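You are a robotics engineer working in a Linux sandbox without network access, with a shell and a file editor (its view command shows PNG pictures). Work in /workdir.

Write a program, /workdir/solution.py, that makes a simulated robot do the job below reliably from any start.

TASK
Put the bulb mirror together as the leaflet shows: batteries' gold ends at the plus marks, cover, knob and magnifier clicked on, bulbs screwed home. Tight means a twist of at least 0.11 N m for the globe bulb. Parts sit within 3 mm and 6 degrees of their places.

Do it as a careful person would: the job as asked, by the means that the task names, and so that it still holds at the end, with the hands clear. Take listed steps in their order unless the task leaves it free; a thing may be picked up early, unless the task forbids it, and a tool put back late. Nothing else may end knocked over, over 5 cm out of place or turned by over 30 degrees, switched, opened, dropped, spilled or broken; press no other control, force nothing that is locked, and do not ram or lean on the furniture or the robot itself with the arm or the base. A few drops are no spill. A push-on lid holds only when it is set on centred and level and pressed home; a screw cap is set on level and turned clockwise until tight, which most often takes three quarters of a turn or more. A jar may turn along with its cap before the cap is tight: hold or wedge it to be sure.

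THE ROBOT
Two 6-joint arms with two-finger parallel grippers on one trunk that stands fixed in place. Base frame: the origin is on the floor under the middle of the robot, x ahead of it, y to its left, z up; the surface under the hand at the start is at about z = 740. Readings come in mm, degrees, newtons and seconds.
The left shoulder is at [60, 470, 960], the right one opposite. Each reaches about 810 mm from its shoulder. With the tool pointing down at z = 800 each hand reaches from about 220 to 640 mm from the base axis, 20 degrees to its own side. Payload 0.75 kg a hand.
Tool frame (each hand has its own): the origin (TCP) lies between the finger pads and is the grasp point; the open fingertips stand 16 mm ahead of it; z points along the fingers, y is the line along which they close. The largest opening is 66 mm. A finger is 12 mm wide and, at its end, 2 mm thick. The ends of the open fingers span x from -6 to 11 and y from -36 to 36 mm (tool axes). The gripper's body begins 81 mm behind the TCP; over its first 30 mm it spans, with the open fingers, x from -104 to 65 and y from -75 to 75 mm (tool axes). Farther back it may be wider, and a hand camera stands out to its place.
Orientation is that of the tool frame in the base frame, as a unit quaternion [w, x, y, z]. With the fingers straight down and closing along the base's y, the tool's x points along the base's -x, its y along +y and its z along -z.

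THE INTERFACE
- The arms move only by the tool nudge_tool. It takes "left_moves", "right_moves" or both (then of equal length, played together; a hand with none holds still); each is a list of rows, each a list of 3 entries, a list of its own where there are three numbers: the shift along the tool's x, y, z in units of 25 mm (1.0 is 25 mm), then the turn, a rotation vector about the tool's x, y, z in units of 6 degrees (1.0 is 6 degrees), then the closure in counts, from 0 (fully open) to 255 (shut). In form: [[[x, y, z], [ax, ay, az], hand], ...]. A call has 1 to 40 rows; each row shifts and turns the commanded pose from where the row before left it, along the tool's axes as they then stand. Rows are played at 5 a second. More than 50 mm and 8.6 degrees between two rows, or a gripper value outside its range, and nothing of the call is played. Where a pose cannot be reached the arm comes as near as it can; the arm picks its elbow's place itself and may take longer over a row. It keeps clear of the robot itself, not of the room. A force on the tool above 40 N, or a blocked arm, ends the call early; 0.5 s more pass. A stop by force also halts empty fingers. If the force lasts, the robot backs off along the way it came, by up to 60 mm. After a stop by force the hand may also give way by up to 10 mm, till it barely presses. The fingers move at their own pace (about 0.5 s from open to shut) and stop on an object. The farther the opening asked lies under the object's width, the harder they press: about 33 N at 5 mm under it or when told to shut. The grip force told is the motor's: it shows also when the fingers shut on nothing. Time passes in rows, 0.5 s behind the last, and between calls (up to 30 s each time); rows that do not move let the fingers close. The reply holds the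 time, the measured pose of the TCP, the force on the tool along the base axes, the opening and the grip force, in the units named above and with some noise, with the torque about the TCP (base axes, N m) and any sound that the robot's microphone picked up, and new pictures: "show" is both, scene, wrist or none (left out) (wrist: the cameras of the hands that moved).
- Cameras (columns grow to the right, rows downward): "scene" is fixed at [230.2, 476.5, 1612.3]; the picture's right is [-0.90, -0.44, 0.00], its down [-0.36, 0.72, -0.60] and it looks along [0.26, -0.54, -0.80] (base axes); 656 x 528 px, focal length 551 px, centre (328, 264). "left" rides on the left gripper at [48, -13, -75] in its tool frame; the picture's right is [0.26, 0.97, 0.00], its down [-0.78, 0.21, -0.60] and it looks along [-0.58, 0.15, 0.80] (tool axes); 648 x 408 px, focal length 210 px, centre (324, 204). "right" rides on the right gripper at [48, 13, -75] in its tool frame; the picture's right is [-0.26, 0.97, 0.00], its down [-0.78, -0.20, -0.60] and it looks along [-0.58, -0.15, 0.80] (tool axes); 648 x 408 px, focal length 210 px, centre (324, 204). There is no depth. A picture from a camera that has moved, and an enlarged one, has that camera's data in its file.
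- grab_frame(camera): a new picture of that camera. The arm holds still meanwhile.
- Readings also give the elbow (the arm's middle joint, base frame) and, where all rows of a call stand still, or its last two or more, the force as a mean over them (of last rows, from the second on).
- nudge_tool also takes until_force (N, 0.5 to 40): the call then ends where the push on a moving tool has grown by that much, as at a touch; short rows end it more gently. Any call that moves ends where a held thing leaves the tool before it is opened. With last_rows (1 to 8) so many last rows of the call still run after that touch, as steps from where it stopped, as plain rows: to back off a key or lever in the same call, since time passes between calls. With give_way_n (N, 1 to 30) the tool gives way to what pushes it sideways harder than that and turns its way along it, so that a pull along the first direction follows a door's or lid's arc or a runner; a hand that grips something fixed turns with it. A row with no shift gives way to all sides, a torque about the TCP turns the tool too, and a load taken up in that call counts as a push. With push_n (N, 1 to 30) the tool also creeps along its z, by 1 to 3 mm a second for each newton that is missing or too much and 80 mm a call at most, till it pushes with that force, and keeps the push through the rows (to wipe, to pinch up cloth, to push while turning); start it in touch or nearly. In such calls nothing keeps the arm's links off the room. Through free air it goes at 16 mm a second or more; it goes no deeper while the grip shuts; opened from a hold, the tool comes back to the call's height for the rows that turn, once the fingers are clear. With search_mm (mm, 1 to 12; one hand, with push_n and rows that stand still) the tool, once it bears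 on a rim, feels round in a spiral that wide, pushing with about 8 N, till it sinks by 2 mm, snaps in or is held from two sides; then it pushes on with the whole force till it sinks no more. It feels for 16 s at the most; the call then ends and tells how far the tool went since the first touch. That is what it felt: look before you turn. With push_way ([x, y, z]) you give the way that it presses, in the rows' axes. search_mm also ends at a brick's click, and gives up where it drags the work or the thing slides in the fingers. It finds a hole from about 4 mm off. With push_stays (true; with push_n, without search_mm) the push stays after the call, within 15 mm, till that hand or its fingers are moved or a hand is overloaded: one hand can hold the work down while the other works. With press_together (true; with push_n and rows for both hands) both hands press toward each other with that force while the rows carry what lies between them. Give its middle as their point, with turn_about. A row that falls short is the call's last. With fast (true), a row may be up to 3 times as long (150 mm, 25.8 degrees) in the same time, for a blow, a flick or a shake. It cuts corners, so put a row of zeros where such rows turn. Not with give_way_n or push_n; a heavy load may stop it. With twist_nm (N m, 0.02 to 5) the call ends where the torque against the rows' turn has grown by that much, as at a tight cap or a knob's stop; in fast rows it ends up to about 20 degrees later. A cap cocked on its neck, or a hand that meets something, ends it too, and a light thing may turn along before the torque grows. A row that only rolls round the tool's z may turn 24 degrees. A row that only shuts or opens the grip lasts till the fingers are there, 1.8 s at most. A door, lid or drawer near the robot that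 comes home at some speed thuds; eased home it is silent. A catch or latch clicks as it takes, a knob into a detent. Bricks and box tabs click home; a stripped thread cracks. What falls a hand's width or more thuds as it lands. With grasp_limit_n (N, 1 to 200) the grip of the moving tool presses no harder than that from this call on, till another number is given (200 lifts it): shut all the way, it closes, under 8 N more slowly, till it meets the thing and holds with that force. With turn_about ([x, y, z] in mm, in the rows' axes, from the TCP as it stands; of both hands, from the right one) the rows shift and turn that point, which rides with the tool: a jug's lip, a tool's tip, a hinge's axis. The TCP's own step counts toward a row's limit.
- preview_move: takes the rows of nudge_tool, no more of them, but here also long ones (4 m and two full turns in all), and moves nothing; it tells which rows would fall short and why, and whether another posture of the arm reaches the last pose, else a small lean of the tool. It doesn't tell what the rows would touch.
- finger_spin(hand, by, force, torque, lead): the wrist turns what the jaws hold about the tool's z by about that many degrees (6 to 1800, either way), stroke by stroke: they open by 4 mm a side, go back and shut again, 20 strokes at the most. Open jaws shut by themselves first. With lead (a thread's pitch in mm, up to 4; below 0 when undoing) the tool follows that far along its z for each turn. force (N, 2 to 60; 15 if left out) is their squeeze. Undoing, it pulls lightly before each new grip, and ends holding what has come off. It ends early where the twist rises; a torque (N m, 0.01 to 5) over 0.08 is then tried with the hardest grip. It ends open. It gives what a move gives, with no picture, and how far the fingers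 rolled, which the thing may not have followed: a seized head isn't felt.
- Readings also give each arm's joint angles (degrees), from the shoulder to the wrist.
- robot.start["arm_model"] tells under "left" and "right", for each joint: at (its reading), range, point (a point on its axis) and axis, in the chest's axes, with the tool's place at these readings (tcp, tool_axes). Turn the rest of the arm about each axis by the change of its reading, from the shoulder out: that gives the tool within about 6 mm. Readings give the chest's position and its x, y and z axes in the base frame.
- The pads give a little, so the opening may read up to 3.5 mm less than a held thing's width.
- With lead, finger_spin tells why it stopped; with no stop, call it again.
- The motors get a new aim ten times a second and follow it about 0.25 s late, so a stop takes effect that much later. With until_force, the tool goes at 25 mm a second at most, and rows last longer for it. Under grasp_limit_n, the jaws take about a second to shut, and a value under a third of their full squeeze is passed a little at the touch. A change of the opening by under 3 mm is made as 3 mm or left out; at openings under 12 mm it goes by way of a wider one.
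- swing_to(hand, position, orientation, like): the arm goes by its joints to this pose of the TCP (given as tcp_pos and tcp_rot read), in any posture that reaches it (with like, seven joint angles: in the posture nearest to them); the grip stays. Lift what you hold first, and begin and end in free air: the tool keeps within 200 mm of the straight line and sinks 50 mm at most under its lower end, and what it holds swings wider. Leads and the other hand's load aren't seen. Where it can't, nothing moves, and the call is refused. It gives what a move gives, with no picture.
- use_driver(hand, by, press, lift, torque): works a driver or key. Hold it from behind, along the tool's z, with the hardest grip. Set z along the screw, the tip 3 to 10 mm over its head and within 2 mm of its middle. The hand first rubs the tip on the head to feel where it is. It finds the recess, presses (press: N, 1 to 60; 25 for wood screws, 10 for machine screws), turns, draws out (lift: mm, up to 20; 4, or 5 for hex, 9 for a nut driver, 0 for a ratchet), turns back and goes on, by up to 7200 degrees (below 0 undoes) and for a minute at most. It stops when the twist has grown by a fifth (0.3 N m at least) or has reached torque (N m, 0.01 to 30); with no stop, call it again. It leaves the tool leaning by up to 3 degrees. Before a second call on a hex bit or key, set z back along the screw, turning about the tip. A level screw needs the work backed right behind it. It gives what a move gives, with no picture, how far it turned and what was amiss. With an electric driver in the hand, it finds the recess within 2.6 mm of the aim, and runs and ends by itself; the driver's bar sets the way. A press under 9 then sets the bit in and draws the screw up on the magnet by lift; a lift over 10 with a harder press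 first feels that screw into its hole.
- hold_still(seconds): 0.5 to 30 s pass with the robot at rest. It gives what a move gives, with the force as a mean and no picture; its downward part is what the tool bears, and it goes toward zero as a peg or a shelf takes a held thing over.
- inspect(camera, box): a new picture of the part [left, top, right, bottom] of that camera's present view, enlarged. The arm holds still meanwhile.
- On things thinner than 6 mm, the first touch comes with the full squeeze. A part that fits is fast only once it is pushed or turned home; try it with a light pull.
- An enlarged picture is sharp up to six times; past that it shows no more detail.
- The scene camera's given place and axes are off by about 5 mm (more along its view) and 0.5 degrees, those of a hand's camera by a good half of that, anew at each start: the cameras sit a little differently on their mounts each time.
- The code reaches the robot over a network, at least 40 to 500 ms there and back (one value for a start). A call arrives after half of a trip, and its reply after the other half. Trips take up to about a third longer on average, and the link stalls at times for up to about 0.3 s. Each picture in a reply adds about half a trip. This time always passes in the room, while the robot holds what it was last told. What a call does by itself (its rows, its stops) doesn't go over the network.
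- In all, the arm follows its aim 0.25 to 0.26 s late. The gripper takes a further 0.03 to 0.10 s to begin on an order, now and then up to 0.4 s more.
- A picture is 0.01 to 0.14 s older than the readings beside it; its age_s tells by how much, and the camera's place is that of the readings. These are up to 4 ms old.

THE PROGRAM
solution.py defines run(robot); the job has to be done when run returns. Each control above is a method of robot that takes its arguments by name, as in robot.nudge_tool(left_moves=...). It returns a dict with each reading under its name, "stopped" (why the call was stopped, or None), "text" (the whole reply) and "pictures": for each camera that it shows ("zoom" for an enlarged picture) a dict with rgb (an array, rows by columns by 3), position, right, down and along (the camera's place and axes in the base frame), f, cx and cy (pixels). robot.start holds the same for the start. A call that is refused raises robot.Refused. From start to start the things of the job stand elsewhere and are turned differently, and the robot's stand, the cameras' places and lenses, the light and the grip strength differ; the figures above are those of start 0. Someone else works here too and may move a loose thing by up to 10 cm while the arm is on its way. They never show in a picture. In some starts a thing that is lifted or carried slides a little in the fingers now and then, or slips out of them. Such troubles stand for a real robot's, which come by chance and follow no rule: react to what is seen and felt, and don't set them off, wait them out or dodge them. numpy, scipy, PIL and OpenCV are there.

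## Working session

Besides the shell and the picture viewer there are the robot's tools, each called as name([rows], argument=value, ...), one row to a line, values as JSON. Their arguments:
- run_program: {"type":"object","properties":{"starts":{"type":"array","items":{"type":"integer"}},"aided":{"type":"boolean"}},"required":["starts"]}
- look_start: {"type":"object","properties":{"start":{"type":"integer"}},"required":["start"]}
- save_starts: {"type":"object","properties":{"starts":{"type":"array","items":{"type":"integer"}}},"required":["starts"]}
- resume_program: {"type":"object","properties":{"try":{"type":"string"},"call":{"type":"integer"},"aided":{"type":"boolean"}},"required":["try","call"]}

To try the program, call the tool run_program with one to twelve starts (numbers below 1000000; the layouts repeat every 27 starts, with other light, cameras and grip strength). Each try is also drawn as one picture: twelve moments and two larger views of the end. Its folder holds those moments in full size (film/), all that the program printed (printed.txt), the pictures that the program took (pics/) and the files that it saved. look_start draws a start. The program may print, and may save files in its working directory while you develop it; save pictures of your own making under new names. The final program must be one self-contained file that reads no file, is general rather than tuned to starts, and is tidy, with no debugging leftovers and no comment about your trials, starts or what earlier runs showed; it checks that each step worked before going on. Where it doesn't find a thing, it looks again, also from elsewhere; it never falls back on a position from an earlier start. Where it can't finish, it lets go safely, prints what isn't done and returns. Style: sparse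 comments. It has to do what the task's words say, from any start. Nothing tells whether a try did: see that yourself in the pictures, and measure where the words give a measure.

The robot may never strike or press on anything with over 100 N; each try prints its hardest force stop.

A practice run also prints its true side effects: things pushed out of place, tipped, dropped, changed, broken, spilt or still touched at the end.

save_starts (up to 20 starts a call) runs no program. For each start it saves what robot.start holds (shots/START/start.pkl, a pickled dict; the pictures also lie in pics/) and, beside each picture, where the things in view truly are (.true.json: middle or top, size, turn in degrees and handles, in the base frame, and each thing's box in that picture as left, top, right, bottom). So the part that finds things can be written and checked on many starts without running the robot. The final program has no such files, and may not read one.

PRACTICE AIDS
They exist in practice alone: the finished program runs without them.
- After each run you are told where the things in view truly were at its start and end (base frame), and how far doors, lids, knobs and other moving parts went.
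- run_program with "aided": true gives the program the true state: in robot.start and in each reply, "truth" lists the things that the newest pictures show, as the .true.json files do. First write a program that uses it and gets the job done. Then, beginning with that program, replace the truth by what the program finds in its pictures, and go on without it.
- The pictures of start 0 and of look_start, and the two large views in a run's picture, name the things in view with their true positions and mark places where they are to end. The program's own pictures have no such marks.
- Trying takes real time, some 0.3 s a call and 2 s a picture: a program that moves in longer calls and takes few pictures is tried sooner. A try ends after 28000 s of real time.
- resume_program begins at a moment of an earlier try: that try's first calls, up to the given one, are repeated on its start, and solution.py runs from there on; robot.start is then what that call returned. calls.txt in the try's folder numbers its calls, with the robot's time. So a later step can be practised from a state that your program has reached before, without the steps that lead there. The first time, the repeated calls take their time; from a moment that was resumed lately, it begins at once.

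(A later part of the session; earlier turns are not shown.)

View /tmp/a.png

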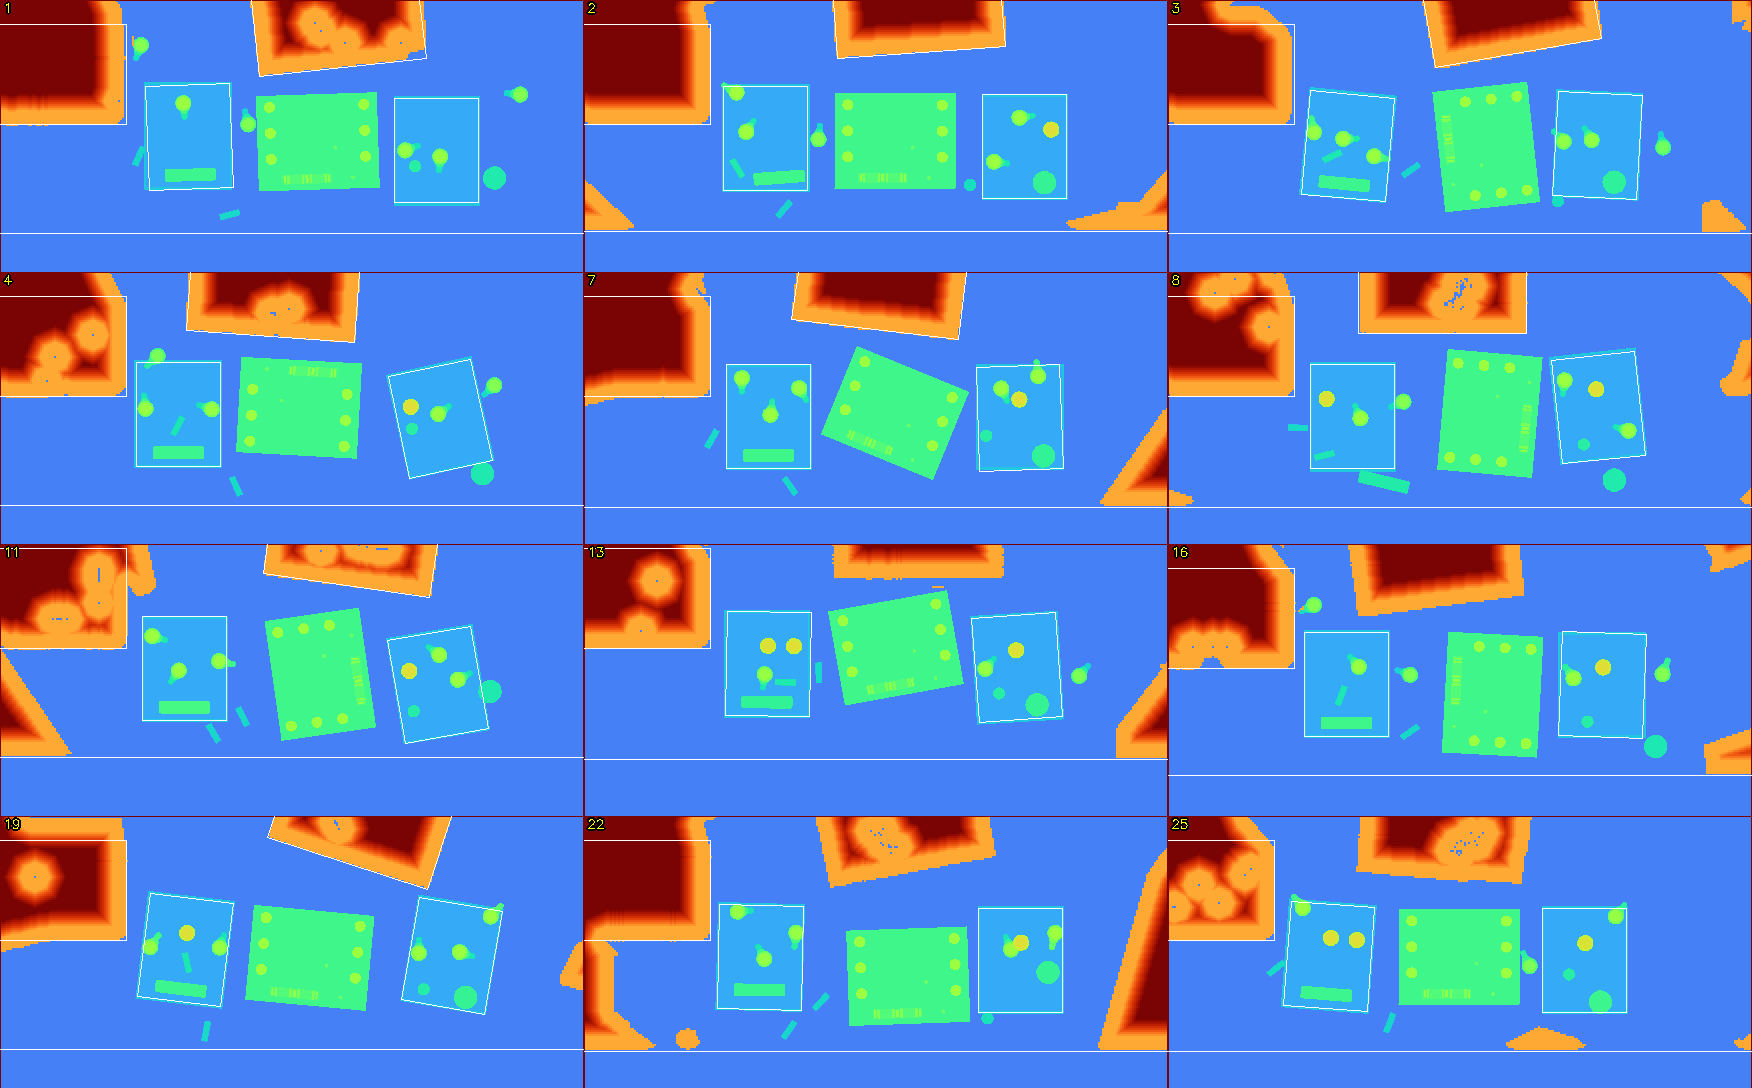

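```bash
cd /workdir && cat build.sh && wc -l src/*.py && cat src/a_geom.py src/b_view.py
```

```text
#!/bin/bash
# usage: build.sh exp|dev|final
cd /workdir
case $1 in
 exp) cat src/[a-w]_*.py src/dev.py src/${2:-exp}.py > solution.py;;
 dev) cat src/[a-w]_*.py src/dev.py src/dev_run.py > solution.py;;
 final) cat src/[a-w]_*.py > solution.py;;
esac
python -c "import ast;ast.parse(open('solution.py').read())"
    84 src/a_geom.py
   280 src/b_view.py
   133 src/c_models.py
   148 src/c_parts.py
   203 src/d_arm.py
    53 src/dev.py
   193 src/e_rig.py
    25 src/exp.py
    86 src/exp2.py
   161 src/f_bench.py
     1 src/state0.py
    45 src/x_core.py
  1412 total
"""Assembles the bulb mirror: batteries, cover, knob, magnifier, then the six bulbs."""
import math

import cv2
import numpy as np
from numpy.linalg import inv, norm
from scipy.spatial.transform import Rotation

EX, EY, EZ = np.eye(3)
TABLE = 740.0
CHANCE = np.random.default_rng(0)


# ---------------------------------------------------------------- geometry (mm, degrees)

def rot(vector):
    vector = np.radians(np.asarray(vector, float))
    size = norm(vector, axis=-1)[..., None, None]
    cross = np.cross(np.eye(3), vector[..., None, :])
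    return np.eye(3) + np.sinc(size / math.pi) * cross + np.sinc(size / math.tau) ** 2 / 2 * cross @ cross


def rotvec(matrix):
    return np.degrees(Rotation.from_matrix(matrix[..., :3, :3]).as_rotvec())


def pose(turn=np.eye(3), place=(0, 0, 0)):
    turn, place = np.asarray(turn, float), np.asarray(place, float)
    out = np.zeros(np.broadcast_shapes(turn.shape[:-2], place.shape[:-1]) + (4, 4))
    out[..., :3, :3], out[..., :3, 3], out[..., 3, 3] = turn, place, 1
    return out


def shift(*place):
    return pose(place=place[0] if len(place) == 1 else place)


def moved(step):
    """The pose of a step: three turns, then three shifts."""
    step = np.asarray(step, float)
    return pose(rot(step[..., :3]), step[..., 3:])


def step_of(frame):
    return np.concatenate([rotvec(frame), frame[..., :3, 3]], -1)


def apply(frame, points):
    place = frame[..., None, :3, 3] if frame.ndim > 2 else frame[:3, 3]
    return np.asarray(points, float) @ frame[..., :3, :3].swapaxes(-1, -2) + place


def slopes_of(function, x, nudge=0.01):
    return np.column_stack([(function(x + d) - function(x - d)) / (2 * nudge) for d in nudge * np.eye(len(x))])


def unit(v):
    v = np.asarray(v, float)
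    return v / np.maximum(norm(v, axis=-1, keepdims=True), 1e-9)


def angle(a, b):
    return np.degrees(np.arccos(np.clip((unit(a) * unit(b)).sum(-1), -1, 1)))


def wrap(degrees):
    return (degrees + 180) % 360 - 180


def heading(v):
    return np.degrees(np.arctan2(v[..., 1], v[..., 0]))


def swing(a, b):
    """The least rotation that takes direction a to direction b."""
    return rot(unit(np.cross(a, np.add(b, [1e-7, 2e-7, 0]))) * angle(a, b)[..., None])


def about(axis, degrees):
    return rot(np.multiply.outer(degrees, axis))


def flat(x, y, z, turn):
    return pose(about(EZ, turn), [x, y, z])


# ---------------------------------------------------------------- pictures and edge fitting

CELL = 5.0
GROUND = np.stack(np.meshgrid(np.arange(200, 880, CELL), np.arange(-780, 680, CELL), [TABLE], indexing="ij"), -1)[:, :, 0]


def ramp(x, low, high):
    return np.clip((x - low) / (high - low), 0, 1)


def glare(light):
    return ramp(light, 232, 246)


def ground(red, blue, light):
    lit = np.maximum(ramp(light, 25, 45), ramp(red, -0.05, -0.12))
    return ramp(red, 0.045, 0.02) * ramp(abs(blue), 0.07, 0.04) * lit * (1 - glare(light))


# How like each colour a pixel is, from its redness, blueness and brightness.
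COLOURS = {
    "ground": ground,
    "thing": lambda r, b, v: 1 - ground(r, b, v),
    "tray": lambda r, b, v: ramp(r, -0.13, -0.25) * ramp(abs(b), 0.12, 0.06),
    "copper": lambda r, b, v: ramp(r, 0.12, 0.22) * ramp(r - b, 0.22, 0.38) * ramp(b + r, -0.2, -0.08) * ramp(v, 25, 45),
    "white": lambda r, b, v: ramp(r, -0.03, 0.02) * ramp(r - b, 0.26, 0.16) * ramp(v, 95, 135),
    "grey": lambda r, b, v: ramp(r, -0.03, 0.03) * ramp(r - b, 0.3, 0.2),
    "dark": lambda r, b, v: ramp(v, 105, 75) * ramp(r, -0.12, -0.04) * ramp(abs(b), 0.25, 0.15),
    "steel": lambda r, b, v: np.maximum((1 - ground(r, b, v)) * ramp(abs(b), 0.1, 0.06) * ramp(r, 0.2, 0.14), glare(v)),
    "cream": lambda r, b, v: np.maximum(ramp(b, -0.04, -0.08) * ramp(r, 0.26, 0.19) * ramp(b, -0.3, -0.22), glare(v)),
    "salmon": lambda r, b, v: np.maximum(ramp(r + v / 1500, 0.2, 0.27) * ramp(b, -0.03, -0.07) * ramp(b, -0.28, -0.2), glare(v)),
    "amber": lambda r, b, v: np.maximum(ramp(b, -0.1, -0.2) * ramp(b, -0.6, -0.45), glare(v)),
    "navy": lambda r, b, v: ramp(b, 0.08, 0.2),
    "gold": lambda r, b, v: ramp(b, -0.2, -0.4),
}


class View:
    """A picture with its camera. Colours are told apart against the table's colour."""

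    def __init__(self, picture, frame=None, balance=(1, 1, 1)):
        self.frame = self.given(picture) if frame is None else frame
        self.f = picture["f"]
        self.centre = np.array([picture["cx"], picture["cy"]]) - 0.5
        self.raw = picture["rgb"]
        self.height, self.width = self.raw.shape[:2]
        self.image = cv2.GaussianBlur(self.raw.astype("f4"), (0, 0), 0.8)
        self.white = max(228, self.image[..., 1].max())
        self.free = np.ones(self.raw.shape[:2], "f4")
        self.balance, self.layers = np.array(balance, "f4"), {}

    @staticmethod
    def given(picture):
        u, _, v = np.linalg.svd(np.column_stack([picture[k] for k in ("right", "down", "along")]))
        return pose(u @ v, picture["position"])

    @property
    def eye(self):
        return self.frame[:3, 3]

    def depth(self, points):
        return (points - self.eye) @ self.frame[:3, 2]

    def project(self, points):
        local = (points - self.eye) @ self.frame[:3, :3]
        return self.centre + self.f * local[..., :2] / np.maximum(local[..., 2:], 1.0)

    def ray(self, pixels):
        slant = (np.asarray(pixels, float) - self.centre) / self.f
        return np.concatenate([slant, np.ones_like(slant[..., :1])], -1) @ self.frame[:3, :3].T

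    def on_plane(self, pixels, z):
        ray = self.ray(pixels)
        return self.eye + ray * (z - self.eye[2]) / np.minimum(ray[..., 2:], -1e-3)

    @staticmethod
    def read(layer, pixels):
        listed = np.clip(pixels, -9, 9000).astype("f4").reshape(-1, 2)
        padded = np.pad(listed, ((0, -len(listed) % 256 or 256), (0, 0))).reshape(-1, 256, 2)
        values = cv2.remap(layer, padded, None, cv2.INTER_LINEAR, borderValue=0)
        return values.reshape((-1,) + layer.shape[2:])[:len(listed)].reshape(pixels.shape[:-1] + layer.shape[2:])

    def sees(self, points):
        return self.read(self.free, self.project(points)) * (self.depth(points) > 15) > 0.99

    def hide(self, points, margin=2):
        """Leaves the outline of these points out of all fits."""
        points = points[self.depth(points) > 3]
        if len(points) > 2:
            hull = cv2.convexHull(np.clip(self.project(points), -2e4, 2e4).round().astype("i4"))
            cv2.fillConvexPoly(self.free, hull, 0)
            cv2.polylines(self.free, [hull], True, 0, max(1, int(2 * margin)))

    def table_colour(self):
        colours = self.read(self.image, self.project(GROUND[GROUND[..., 0] > 350])) + 4
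        red = np.log(colours[:, 0] / colours[:, 1])
        colours = colours[(colours[:, 1] > 95) & (colours[:, 1] < 225) & (red > -0.25) & (red < 0.07)]
        return np.median(colours / colours[:, 1:2], axis=0)

    def hues(self, colours):
        """Redness and blueness as log ratios to green, and brightness."""
        logs = np.log((colours + 4) / self.balance)
        return logs[..., 0] - logs[..., 1], logs[..., 2] - logs[..., 1], colours[..., 1] * 255 / self.white

    def likeness(self, colour, colours):
        return COLOURS[colour](*self.hues(colours)) if colour else np.ones(colours.shape[:-1])

    def layer(self, colour):
        if colour not in self.layers:
            self.layers[colour] = self.likeness(colour, self.image).astype("f4")
        return self.layers[colour]

    def scale(self, point):
        """Pixels to the mm at this point."""
        return self.f / max(self.depth(point), 30)


def outline(view, points, spacing):
    """Evenly spaced points on the outline of a convex body, each with the way the outline runs."""
    pixels = view.project(points)
    ring = cv2.convexHull(pixels.astype("f4"), clockwise=True, returnPoints=False)[:, 0]
    a, b = ring, np.roll(ring, -1)
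    lengths = norm(pixels[b] - pixels[a], axis=1) + 1e-6
    ends = np.cumsum(lengths)
    marks = np.linspace(0, ends[-1], int(np.clip(ends[-1] / spacing, 16, 160)), endpoint=False) + 1e-3
    k = np.minimum(np.searchsorted(ends, marks), len(ends) - 1)
    share = 1 - (ends[k] - marks) / lengths[k]
    way = points[b[k]] - points[a[k]]
    return points[a[k]] + way * share[:, None], unit(way)


def across(view, points, ways):
    """Where edge points show in the picture, with the ways along and out of the edge there."""
    pixels = view.project(points)
    along = unit(view.project(points + 0.05 * ways) - pixels)
    return pixels, along, np.column_stack([-along[:, 1], along[:, 0]])


def beside(view, points, ways, mm):
    """Points that show this far outside an edge."""
    pixels, _, out = across(view, points, ways)
    depth = view.depth(points)[:, None]
    return view.eye + view.ray(pixels + mm * out * view.f / depth) * depth


def find_edges(view, points, ways, style, span):
    """Looks across each model edge for the picture's edge.

    style = (colour inside, colour outside, weights of the step in red, green and blue going out).
    """
    inside, outside, step = style
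    pixels, along, out = across(view, points, ways)
    steps = np.arange(-2 * span - 8, 2 * span + 9) / 2
    line = pixels[:, None] + out[:, None] * steps[:, None]
    colours = sum(view.read(view.image, line + k * along[:, None]) for k in (-1.2, 0, 1.2)) / 3
    free = view.read(view.free, line) > 0.99
    change = colours[:, 10:-6] - colours[:, 6:-10]
    contrast = change @ step if step else norm(change, axis=2) / 1.7
    within, beyond = view.likeness(inside, colours), 1.0
    if outside == "other":
        beyond = 1 - 0.9 * np.minimum(within[:, 12:-4], within[:, 15:-1])
    elif outside:
        beyond = view.likeness(outside, colours)
        beyond = np.maximum(beyond[:, 12:-4], beyond[:, 15:-1])
    within = np.maximum.reduce([within[:, 1:-15], within[:, 3:-13], within[:, 5:-11]])
    peak = np.zeros_like(contrast, bool)
    peak[:, 1:-1] = (contrast[:, 1:-1] >= contrast[:, :-2]) & (contrast[:, 1:-1] > contrast[:, 2:])
    offsets = steps[8:-8]
    score = np.sqrt(np.clip(contrast - 4, 0, 50)) * within * beyond * (1 - 0.45 * (offsets / span) ** 2)
    score *= peak & free[:, 4:-12] & free[:, 12:-4]
    rows, k = np.arange(len(points)), np.clip(score.argmax(1), 1, len(offsets) - 2)
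    a, b, c = contrast[rows, k - 1], contrast[rows, k], contrast[rows, k + 1]
    offset = offsets[k] + 0.5 * np.clip(0.5 * (c - a) / np.maximum(2 * b - a - c, 1e-6), -1, 1)
    seen = view.sees(points)
    return pixels + out * offset[:, None], out, seen & (score[rows, k] > 0.8), seen


def spread_of(slack):
    return slack if np.ndim(slack) == 2 else np.diag(np.square(slack, dtype=float))


class Fit:
    """The pose of a model that best lays its edges on those of one or more views.

    slack: how far the guess may be off, in degrees about and mm along the model's axes.
    """

    def __init__(self, views, model, guess, slack, spans=(8, 5, 3, 2), start=None):
        self.pose = guess if start is None else start
        prior = inv(spread_of(slack))
        for span in spans:
            pairs = self._match(views, model, span)
            for _ in range(3):
                slopes, errors = self._errors(pairs)
                weights = 1 / (1 + (errors / (0.3 * span)) ** 2) ** 2
                self.firmness = 0.35 * (slopes.T * weights) @ slopes / (0.25 * span) ** 2 + prior
                pull = 0.35 * (slopes.T * weights) @ errors / (0.25 * span) ** 2
                pull -= prior @ step_of(inv(guess) @ self.pose)
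                self.pose = self.pose @ moved(np.linalg.solve(self.firmness, pull))
        errors = self._errors(pairs)[1]
        self.hits = int((abs(errors) < 0.55 * spans[-1]).sum())
        self.share = self.hits / max(self.seen, 1)

    def _match(self, views, model, span):
        pairs, self.seen = [], 0
        for view in views:
            for points, ways, style in model(view, self.pose):
                if len(points):
                    found, out, good, seen = find_edges(view, points, ways, style, span)
                    self.seen += int(seen.sum())
                    pairs.append((view, apply(inv(self.pose), points[good]), found[good], out[good]))
        return pairs

    def _errors(self, pairs):
        slopes, errors = [np.zeros((0, 6))], [np.zeros(0)]
        for view, local, found, out in pairs:
            points = apply(self.pose, local)
            pixels = view.project(points)
            tilt = -((pixels - view.centre) * out).sum(1, keepdims=True)
            push = np.hstack([view.f * out, tilt]) / view.depth(points)[:, None]
            push = push @ view.frame[:3, :3].T @ self.pose[:3, :3]
            slopes.append(np.hstack([np.radians(np.cross(local, push)), push]))
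            errors.append(((found - pixels) * out).sum(1))
        return np.vstack(slopes), np.concatenate(errors)

    def doubt(self, point=(0, 0, 0)):
        """Spread in mm of a model point, along the model's axes."""
        slope = np.hstack([np.radians(np.cross(np.eye(3), point)).T, np.eye(3)])
        return np.sqrt(np.diag(slope @ inv(self.firmness) @ slope.T))


def search(view, probes, guess, slack, count=500, rounds=6):
    """The pose near the guess at which model points fall best on their colours.

    probes: (points, layer, weight), each layer being 1 on its colour and 0 off it.
    """
    probes = [(points, (2 * layer - 1) * view.free, weight) for points, layer, weight in probes]
    prior = spread_of(slack)
    middle, spread = np.zeros(6), prior
    for _ in range(rounds):
        steps = CHANCE.multivariate_normal(middle, spread, count)
        steps[0] = middle
        poses = guess @ moved(steps)
        score = -0.004 * (steps @ inv(prior) * steps).sum(1)
        for points, layer, weight in probes:
            score += weight * view.read(layer, view.project(apply(poses, points))).mean(1)
        best = steps[np.argsort(-score)[:count // 14]]
        middle, spread = best.mean(0), 1.3 * np.cov(best.T) + prior * 1e-3
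    return poses[score.argmax()]


def agreement(view, probes, frame):
    """How well model points fall on their colours, from -1 to 1. It is less where over a third is hidden."""
    score = shown = total = 0
    for points, layer, weight in probes:
        pixels = view.project(apply(frame, points))
        free = view.read(view.free, pixels)
        score += weight * ((2 * view.read(layer, pixels) - 1) * free).mean()
        shown, total = shown + weight * free.mean(), total + weight
    return score / max(shown, 0.65 * total)


def sweep(view, probes, z, turns):
    """Level poses all over the table at which model points fall well on their colours, best first."""
    places = GROUND + (z - TABLE) * EZ
    maps = [view.read((2 * layer - 1) * view.free, view.project(places)) * (view.depth(places) > 15) for _, layer, _ in probes]
    half = int(max(norm(points[:, :2], axis=1).max() for points, _, _ in probes) / CELL) + 1
    scores = np.zeros((len(turns),) + places.shape[:2], "f4")
    for score, turn in zip(scores, turns):
        for (points, _, weight), plan in zip(probes, maps):
            kernel = np.zeros((2 * half + 1,) * 2, "f4")
            cells = (points @ about(EZ, turn).T / CELL).round().astype(int) + half
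            np.add.at(kernel, (cells[:, 0], cells[:, 1]), weight / len(points))
            score += cv2.filter2D(plan.astype("f4"), -1, kernel, borderType=cv2.BORDER_CONSTANT)
    score = scores.max(0) / sum(weight for _, _, weight in probes) + CHANCE.uniform(0, 1e-4, places.shape[:2])
    peaks = np.argwhere((score == cv2.dilate(score, np.ones((9, 9)))) & (score > 0.1))
    peaks = sorted(map(tuple, peaks), key=lambda peak: -score[peak])
    return [(flat(*places[i, j], turns[scores[:, i, j].argmax()]), score[i, j]) for i, j in peaks]
```

```bash
cd /workdir && cat src/c_models.py src/c_parts.py
```

```text
# ---------------------------------------------------------------- shapes

BRIGHTER, DARKER, BLUER = (0.3, 0.35, 0.35), (-0.4, -0.3, -0.3), (-0.3, 0.3, 1.0)


def circle(radius, z=0.0, count=48):
    a = np.linspace(0, 2 * math.pi, count, endpoint=False)
    return np.column_stack([radius * np.cos(a), radius * np.sin(a), np.full(count, z)])


def lathe(*rings):
    return np.vstack([circle(radius, z) for radius, z in rings])


def box(x, y, z):
    return np.array([(a, b, c) for a in x for b in y for c in z], float)


def rounded(x0, x1, y0, y1, radius, z=0.0, spacing=4.0):
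    """Points and outward normals round a rectangle with round corners."""
    corners = [(x1 - radius, y1 - radius), (x0 + radius, y1 - radius),
               (x0 + radius, y0 + radius), (x1 - radius, y0 + radius)]
    points, normals = [], []
    for k, corner in enumerate(corners):
        a, b = np.array([*corner, z]), np.array([*corners[(k + 1) % 4], z])
        for normal in about(EZ, 90 * k + np.arange(0, 91, 22.5)) @ EX:
            points.append(a + radius * normal)
            normals.append(normal)
        for u in np.linspace(0, 1, int(norm(b - a) / spacing) + 2)[1:-1]:
            points.append(a + (b - a) * u + radius * normal)
            normals.append(normal)
    return np.array(points), np.array(normals)


def flat_edge(frame, points, normals, style):
    return apply(frame, points), np.cross(EZ, normals) @ frame[:3, :3].T, style


# The fingers, in the tool's frame, for the +y finger with y counted from its tip.
FINGER_EDGES = [((15.2, 17.4, -19.1), (8.3, 3.5, 14.2), 24), ((5.4, 0.05, 16.7), (0.5, 0.05, 16.7), 5),
                ((-2.9, 0.3, 13.6), (-23.2, 5.8, -44.0), 34)]
FINGER_PIECES = [np.array([(7.9, 0, 16.7), (7.9, 2.8, 16.7), (-2, 0, 16.7), (-2, 2.8, 16.7),
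                           (18, 4, -30), (17.5, 22, -30), (-18, 4.5, -30), (-18, 22, -30)]),
                 np.array([(17, 4, -28), (17, 36, -26), (-18, 4.5, -30), (-18, 36, -26),
                           (24, 8, -50), (23, 50, -42), (27, 8, -80), (27, 75, -80), (-36, 7, -80), (-36, 75, -80)])]


def fingers(width):
    return [(piece + [0, width / 2, 0]) * [1, side, 1] for piece in FINGER_PIECES for side in (1, -1)]


def skin(corners, counts):
    """A grid of points over the faces of a body with these eight corners."""
    shares = box(*[np.linspace(0, 1, count) for count in counts])
    shares = shares[((shares == 0) | (shares == 1)).any(1)]
    weights = np.stack([1 - shares, shares], -1).swapaxes(0, 1)
    return np.einsum("na,nb,nc,abcx->nx", *weights, np.reshape(corners, (2, 2, 2, 3)))


FINGER_SKIN = np.vstack([skin(FINGER_PIECES[0], (11, 3, 2)), skin(box((-22, 22), (4, 42), (-80, -29)), (4, 4, 3))])
BODY_SKIN = np.vstack([skin(box((-32, 32), (-76, 76), (-115, -75)), (4, 10, 2)), skin(box((-110, -35), (-31, 31), (-145, -86)), (6, 4, 2)),
                       skin(box((35, 70), (-32, 32), (-110, -62)), (3, 5, 3)), skin(box((-42, 42), (-42, 42), (-240, -130)), (3, 3, 4))])


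def hand_skin(opening):
    finger = FINGER_SKIN + [0, opening / 2, 0]
    return np.vstack([finger, finger * [1, -1, 1], BODY_SKIN])


def finger_edges(width):
    points, ways = [], []
    for side in (1, -1):
        for a, b, count in FINGER_EDGES:
            points.append((np.linspace(a, b, count) + [0, width / 2, 0]) * [1, side, 1])
            ways.append(np.tile(unit(np.subtract(b, a)) * [side, 1, side], (count, 1)))
    return np.vstack(points), np.vstack(ways)


# The mirror, in its own frame: the origin is the middle of its top face.
MIRROR_TOP = TABLE + 26
SOCKET_TOP = 17.6
LEFT_SOCKETS = [np.array([-118.0, y, 0]) for y in (90, 25, -40)]
RIGHT_SOCKETS = [np.array([118.0, y, 0]) for y in (90, 25, -40)]
SOCKETS = LEFT_SOCKETS + RIGHT_SOCKETS
BAYS = [np.array([x, -92.0, 0]) for x in (-1.5, -58.5)]
KNOB_PEG, MAGNIFIER_PEG = np.array([85.0, -92, 0]), np.array([44.0, -16, 0])
MIRROR_PIECES = [box((-150, 150), (-118, 118), (-26, 0)), box((-90, 30), (-103, -81), (0, 3)),
                 *[socket + lathe((12.5, 0), (12.5, SOCKET_TOP)) for socket in SOCKETS],
                 *[peg + lathe((3, 0), (3, 8)) for peg in (KNOB_PEG, MAGNIFIER_PEG)],
                 *[bay + box((x - 1, x + 1), (-8, 8), (0, 14.6)) for bay in BAYS for x in (-27, 27)],
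                 *[bay + box((x - 2, x + 2), (-10, 10), (0, 11)) for bay in BAYS for x in (-18.5, 18.5)]]
BODY_EDGE = rounded(-150, 150, -118, 118, 12.3, spacing=6)
FRAME_EDGE = rounded(-86, 86, -59, 109, 6.2)
GLASS_EDGE = rounded(-83, 83, -56, 106, 3.2, 0.2, spacing=6)
HOLDER_EDGE = rounded(-90, 30, -103, -81, 2, spacing=5)


def mirror_edges(view, frame):
    eye = apply(inv(frame), view.eye)
    yield flat_edge(frame, *FRAME_EDGE, (None, "white", BLUER))

    points, normals = GLASS_EDGE
    wide = norm(view.project(apply(frame, points + 3 * normals)) - view.project(apply(frame, points)), axis=1) > 4
    yield flat_edge(frame, points[wide], normals[wide], (None, "copper", (1, 0, -1)))

    points, normals = BODY_EDGE
    outward = ((eye - points) * normals).sum(1)
    points = points - 1.6 * np.where((outward < -eye[2])[:, None], normals, EZ)
    yield flat_edge(frame, points[outward < 0], normals[outward < 0], ("white", None, DARKER))
    open_side = outward > 0.35 * eye[2]
    yield flat_edge(frame, points[open_side] - 24.4 * EZ, normals[open_side], ("grey", "other", (-1.5, 1, 0.3)))

    points, normals = HOLDER_EDGE
    far = ((eye - points) * normals).sum(1) < 0
    plain = ~far | ((abs(normals[:, 1]) > 0.99) & (abs(abs(points[:, 0] + 30) - 28.5) < 8))
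    yield flat_edge(frame, (points + 3 * np.outer(far, EZ))[plain], normals[plain], ("dark", "white", BRIGHTER))

    rim = circle(1, 0, 20)
    for socket in SOCKETS:
        if view.f * 25 / norm(eye - socket) > 18:
            yield flat_edge(frame, socket + 12.3 * rim + SOCKET_TOP * EZ, rim, (None, "white", BRIGHTER))


def mirror_probes(view):
    white = view.layer("white")
    copper = cv2.dilate(view.layer("copper"), np.ones((3, 3)))
    face = np.vstack([rounded(-143, 143, -113, 113.5, 10, spacing=14)[0], rounded(-95, 95, -68, 113.5, 6, spacing=14)[0]])
    return [(face, white, 1.0), (rounded(-162, 162, -130, 130, 20, -8, 14)[0], 1 - white, 0.7),
            (rounded(-76, 76, -49, 99, 3, spacing=16)[0], 1 - white, 0.4),
            (rounded(-84.5, 84.5, -57.5, 107.5, 5, spacing=10)[0], copper, 0.5),
            (rounded(-84, 24, -97, -87, 2, 5, spacing=12)[0], 1 - white, 0.3)]


# ---------------------------------------------------------------- the parts

class Kind:
    """A sort of part. Its origin is the point that the pads take, and its z is up once it is fitted.

    pieces: convex bodies with their colours; inside, around: marks for finding it on the table;
    rest: the origin's height over the surface; depth: where along the tool's z the pads take it.
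    """

    def __init__(self, name, count, pieces, inside, around, rest, width, depth, turns=(0,), face=None):
        self.name, self.count, self.pieces, self.inside, self.around = name, count, pieces, inside, around
        self.rest, self.width, self.turns, self.face = rest, width, turns, face
        self.contact = np.array([2.6, 0, depth])
        self.hull = np.vstack([points for points, _ in pieces])
        self.size = norm(self.hull[:, :2], axis=1).max()

    def outlines(self, view, frame):
        nearer = []
        placed = [(apply(frame, points), colour) for points, colour in self.pieces]
        for points, colour in sorted(placed, key=lambda piece: norm(piece[0].mean(0) - view.eye)):
            rim, ways = outline(view, points, max(2, 1.2 * view.scale(points[0])))
            shown = [all(cv2.pointPolygonTest(hull, tuple(pixel), True) < -1 for hull in nearer) for pixel in view.project(rim)]
            nearer.append(cv2.convexHull(view.project(points).astype("f4")))
            if any(shown):
                yield rim[shown], ways[shown], (colour, "other", None)

    def edges(self, view, frame):
        if self.face is None:
            yield from self.outlines(view, frame)
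            return
        yield flat_edge(frame, self.face, unit(self.face * [1, 1, 0]), (None, None, None))
        face = cv2.convexHull(view.project(apply(frame, self.face)).astype("f4"))
        for rim, ways, style in self.outlines(view, frame):
            apart = [cv2.pointPolygonTest(face, tuple(pixel), True) < -3.5 for pixel in view.project(rim)]
            yield rim[apart], ways[apart], style

    def probes(self, view, frame):
        """Marks just inside and outside the part's outline, as it shows at this pose."""
        probes = []
        for rim, ways, (colour, _, _) in self.outlines(view, frame):
            for offsets, layer in (((-1.5, -4), view.layer(colour)), ((1.5, 4), 1 - view.layer(colour))):
                marks = np.vstack([beside(view, rim[::3], ways[::3], mm) for mm in offsets])
                probes.append((apply(inv(frame), marks), layer, len(marks) / 100))
        return probes

    def seek(self, view, guess, slack):
        return search(view, self.probes(view, guess), guess, slack, count=280, rounds=5)

    def fit(self, views, guess, slack, start=None):
        scale = views[-1].scale(guess[:3, 3])
        return Fit(views, self.edges, guess, slack, [int(np.clip(round(mm * scale), 2, 12)) for mm in (2.4, 1.4, 0.9)], start)


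def ball(radius, lowest):
    heights = np.linspace(lowest, radius, 900)
    a = np.arange(900) * math.pi * (3 - 5 ** 0.5)
    ring = np.sqrt(radius ** 2 - heights ** 2)
    return np.vstack([np.column_stack([ring * np.cos(a), ring * np.sin(a), heights]), circle(ring[0], lowest)])


ALONG_X = about(EY, 90).T
GLOBE, BULB_TIP = 19.0, np.array([0, 0, -42.0])
BATTERY = Kind("battery", 2, [(lathe((7, -25), (7, 8)) @ ALONG_X, "navy"), (lathe((7, 8), (7, 23.7)) @ ALONG_X, "gold")],
               [(box((-19, -13, -7, 0), (-2, 2), (0,)), "navy"), (box((13, 16, 19), (-2, 2), (0,)), "gold")],
               rounded(-34, 34, -16, 16, 6, spacing=8)[0], rest=7, width=12.8, depth=12, turns=range(0, 360, 15))
COVER = Kind("cover", 1, [(np.vstack([rounded(-63, 63, -14.5, 14.5, 4, z, 200)[0] for z in (-14, 7.5)]), "salmon")],
             [(rounded(-56, 56, -8, 8, 2, spacing=10)[0], "salmon")],
             rounded(-78, 78, -30, 30, 8, spacing=12)[0], rest=14, width=28.1, depth=9, turns=range(0, 180, 10))
KNOB = Kind("knob", 1, [(lathe((13.6, -10), (14, 4.5), (12.5, 6)), "amber")], [(lathe((4, 0), (9, 0)), "amber")],
            circle(24), rest=10, width=27, depth=11, face=circle(12.7, 6))
MAGNIFIER = Kind("magnifier", 1, [(lathe((27.5, -4), (28, 5), (27, 6)), "steel")], [(lathe((10, 0), (19, 0), (24, 0)), "steel")],
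                 circle(39), rest=14, width=54.5, depth=10, face=circle(26, 6, 72))
BULB = Kind("bulb", 6, [(ball(GLOBE + 0.05, -14.3), "cream"), (lathe((12.4, -14.3), (8.3, -23.5)), "thing"),
                        (lathe((6.7, -23.5), (6.7, -37), (5.6, -40), (3, -42)), "steel")],
            [(lathe((7, 0), (14, 0)), "cream")], circle(33), rest=GLOBE, width=34.5, depth=9)
BARE_GLOBE = Kind("globe", 0, [(ball(GLOBE + 0.05, -GLOBE), "cream")], BULB.inside, BULB.around, GLOBE, 0, 0)
KINDS = (BATTERY, COVER, KNOB, MAGNIFIER, BULB)
LYING, RING_HEIGHT = 73.0, 42.0


def stem_score(view, frames):
    """How well a bulb's neck and cap, at each of these poses, cover what sticks out from its globe."""
    stem = 2 * view.layer("thing") - 1
    globe = apply(frames[0], 1.08 * BARE_GLOBE.hull)
    cv2.fillConvexPoly(stem, cv2.convexHull(view.project(globe).round().astype("i4")), 0)
    inside = np.vstack([circle(r, z, 6) for r, z in ((6, -21), (4, -27), (4, -32), (3, -38))])
    beside = np.vstack([circle(r, z, 8) for r, z in ((13, -29), (12, -37), (3, -48))])
    cover, spill = (view.read(stem * view.free, view.project(apply(frames, points))).mean(1) for points in (inside, beside))
    return cover - 0.6 * spill


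def bulb_guess(view, guess, floor):
    """Fits the globe, then tries the bulb standing in a ring and lying every way."""
    slack = (0.01, 0.01, 0.01, 9, 9, 13)
    guess = pose(place=view.on_plane(view.project(guess[:3, 3]), floor + GLOBE + 9))
    globe = BARE_GLOBE.fit([view], guess, slack, BARE_GLOBE.seek(view, guess, slack))
    centre, doubt = globe.pose[:3, 3], globe.doubt()[2] + 2 + 2 / view.scale(guess[:3, 3]) ** 2
    turns = np.array([about(EZ, yaw) @ about(EY, lean) for yaw in range(0, 360, 6) for lean in (LYING, 88)])
    choices = []
    for height, leans in ((floor + GLOBE, turns), (floor + RING_HEIGHT, np.eye(3)[None])):
        frames = pose(leans, view.on_plane(view.project(centre), height))
        score = stem_score(view, frames) - 0.08 * (angle(leans[:, 2], EZ) > 80) - 0.12 * ((centre[2] - height) / doubt) ** 2
        choices.append((score.max(), frames[score.argmax()]))
    return max(choices, key=lambda choice: choice[0])[1]


def rest_slack(kind, frame):
    """How far a part that lies on a known surface may be off a guess."""
    if kind is BULB:
        return (2, 2, 0.01, 4, 4, 2) if frame[2, 2] > 0.9 else (8, 6, 0.01, 2, 4, 4)
    return 0.3, 0.3, 8 if len(kind.turns) > 1 else 0.01, 6, 6, 1.2


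def spot(view, kinds, floor_under, background):
    """The loose parts in a view, as (kind, pose, score). Those found are left hidden in it."""
    found = []
    for _ in range(2):
        choices, before = [], len(found)
        for kind in kinds:
            marks = [(points, view.layer(colour), 1 / len(kind.inside)) for points, colour in kind.inside]
            marks.append((kind.around, background, 0.8))
            for guess, _ in sweep(view, marks, TABLE + 3 + kind.rest, kind.turns)[:kind.count + 2]:
                place = guess[:3, 3]
                if norm(place - view.eye) > 2.4 * view.f or angle(view.eye - place, EZ) > 58 or agreement(view, marks, guess) < 0.58:
                    continue
                floor = floor_under(place)
                if kind is BULB:
                    guess = start = bulb_guess(view, guess, floor)
                else:
                    guess = pose(guess[:3, :3], view.on_plane(view.project(place), floor + kind.rest))
                    start = kind.seek(view, guess, rest_slack(kind, guess))
                fit = kind.fit([view], guess, rest_slack(kind, guess), start)
                choices.append((kind, fit, (BARE_GLOBE if kind is BULB else kind).probes(view, fit.pose)))
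        while choices:
            scores = [0.75 * agreement(view, probes, fit.pose) + 0.25 * fit.share for _, fit, probes in choices]
            kind, fit, _ = choices.pop(np.argmax(scores))
            if max(scores) > 0.55:
                found.append((kind, fit.pose, max(scores)))
                hide_part(view, kind, fit.pose)
        kinds = [BULB] if any(kind is BULB for kind, _, _ in found[before:]) else []
    return found


def hide_part(view, kind, frame, margin=2):
    for points, _ in kind.pieces:
        view.hide(apply(frame, points), margin)
```

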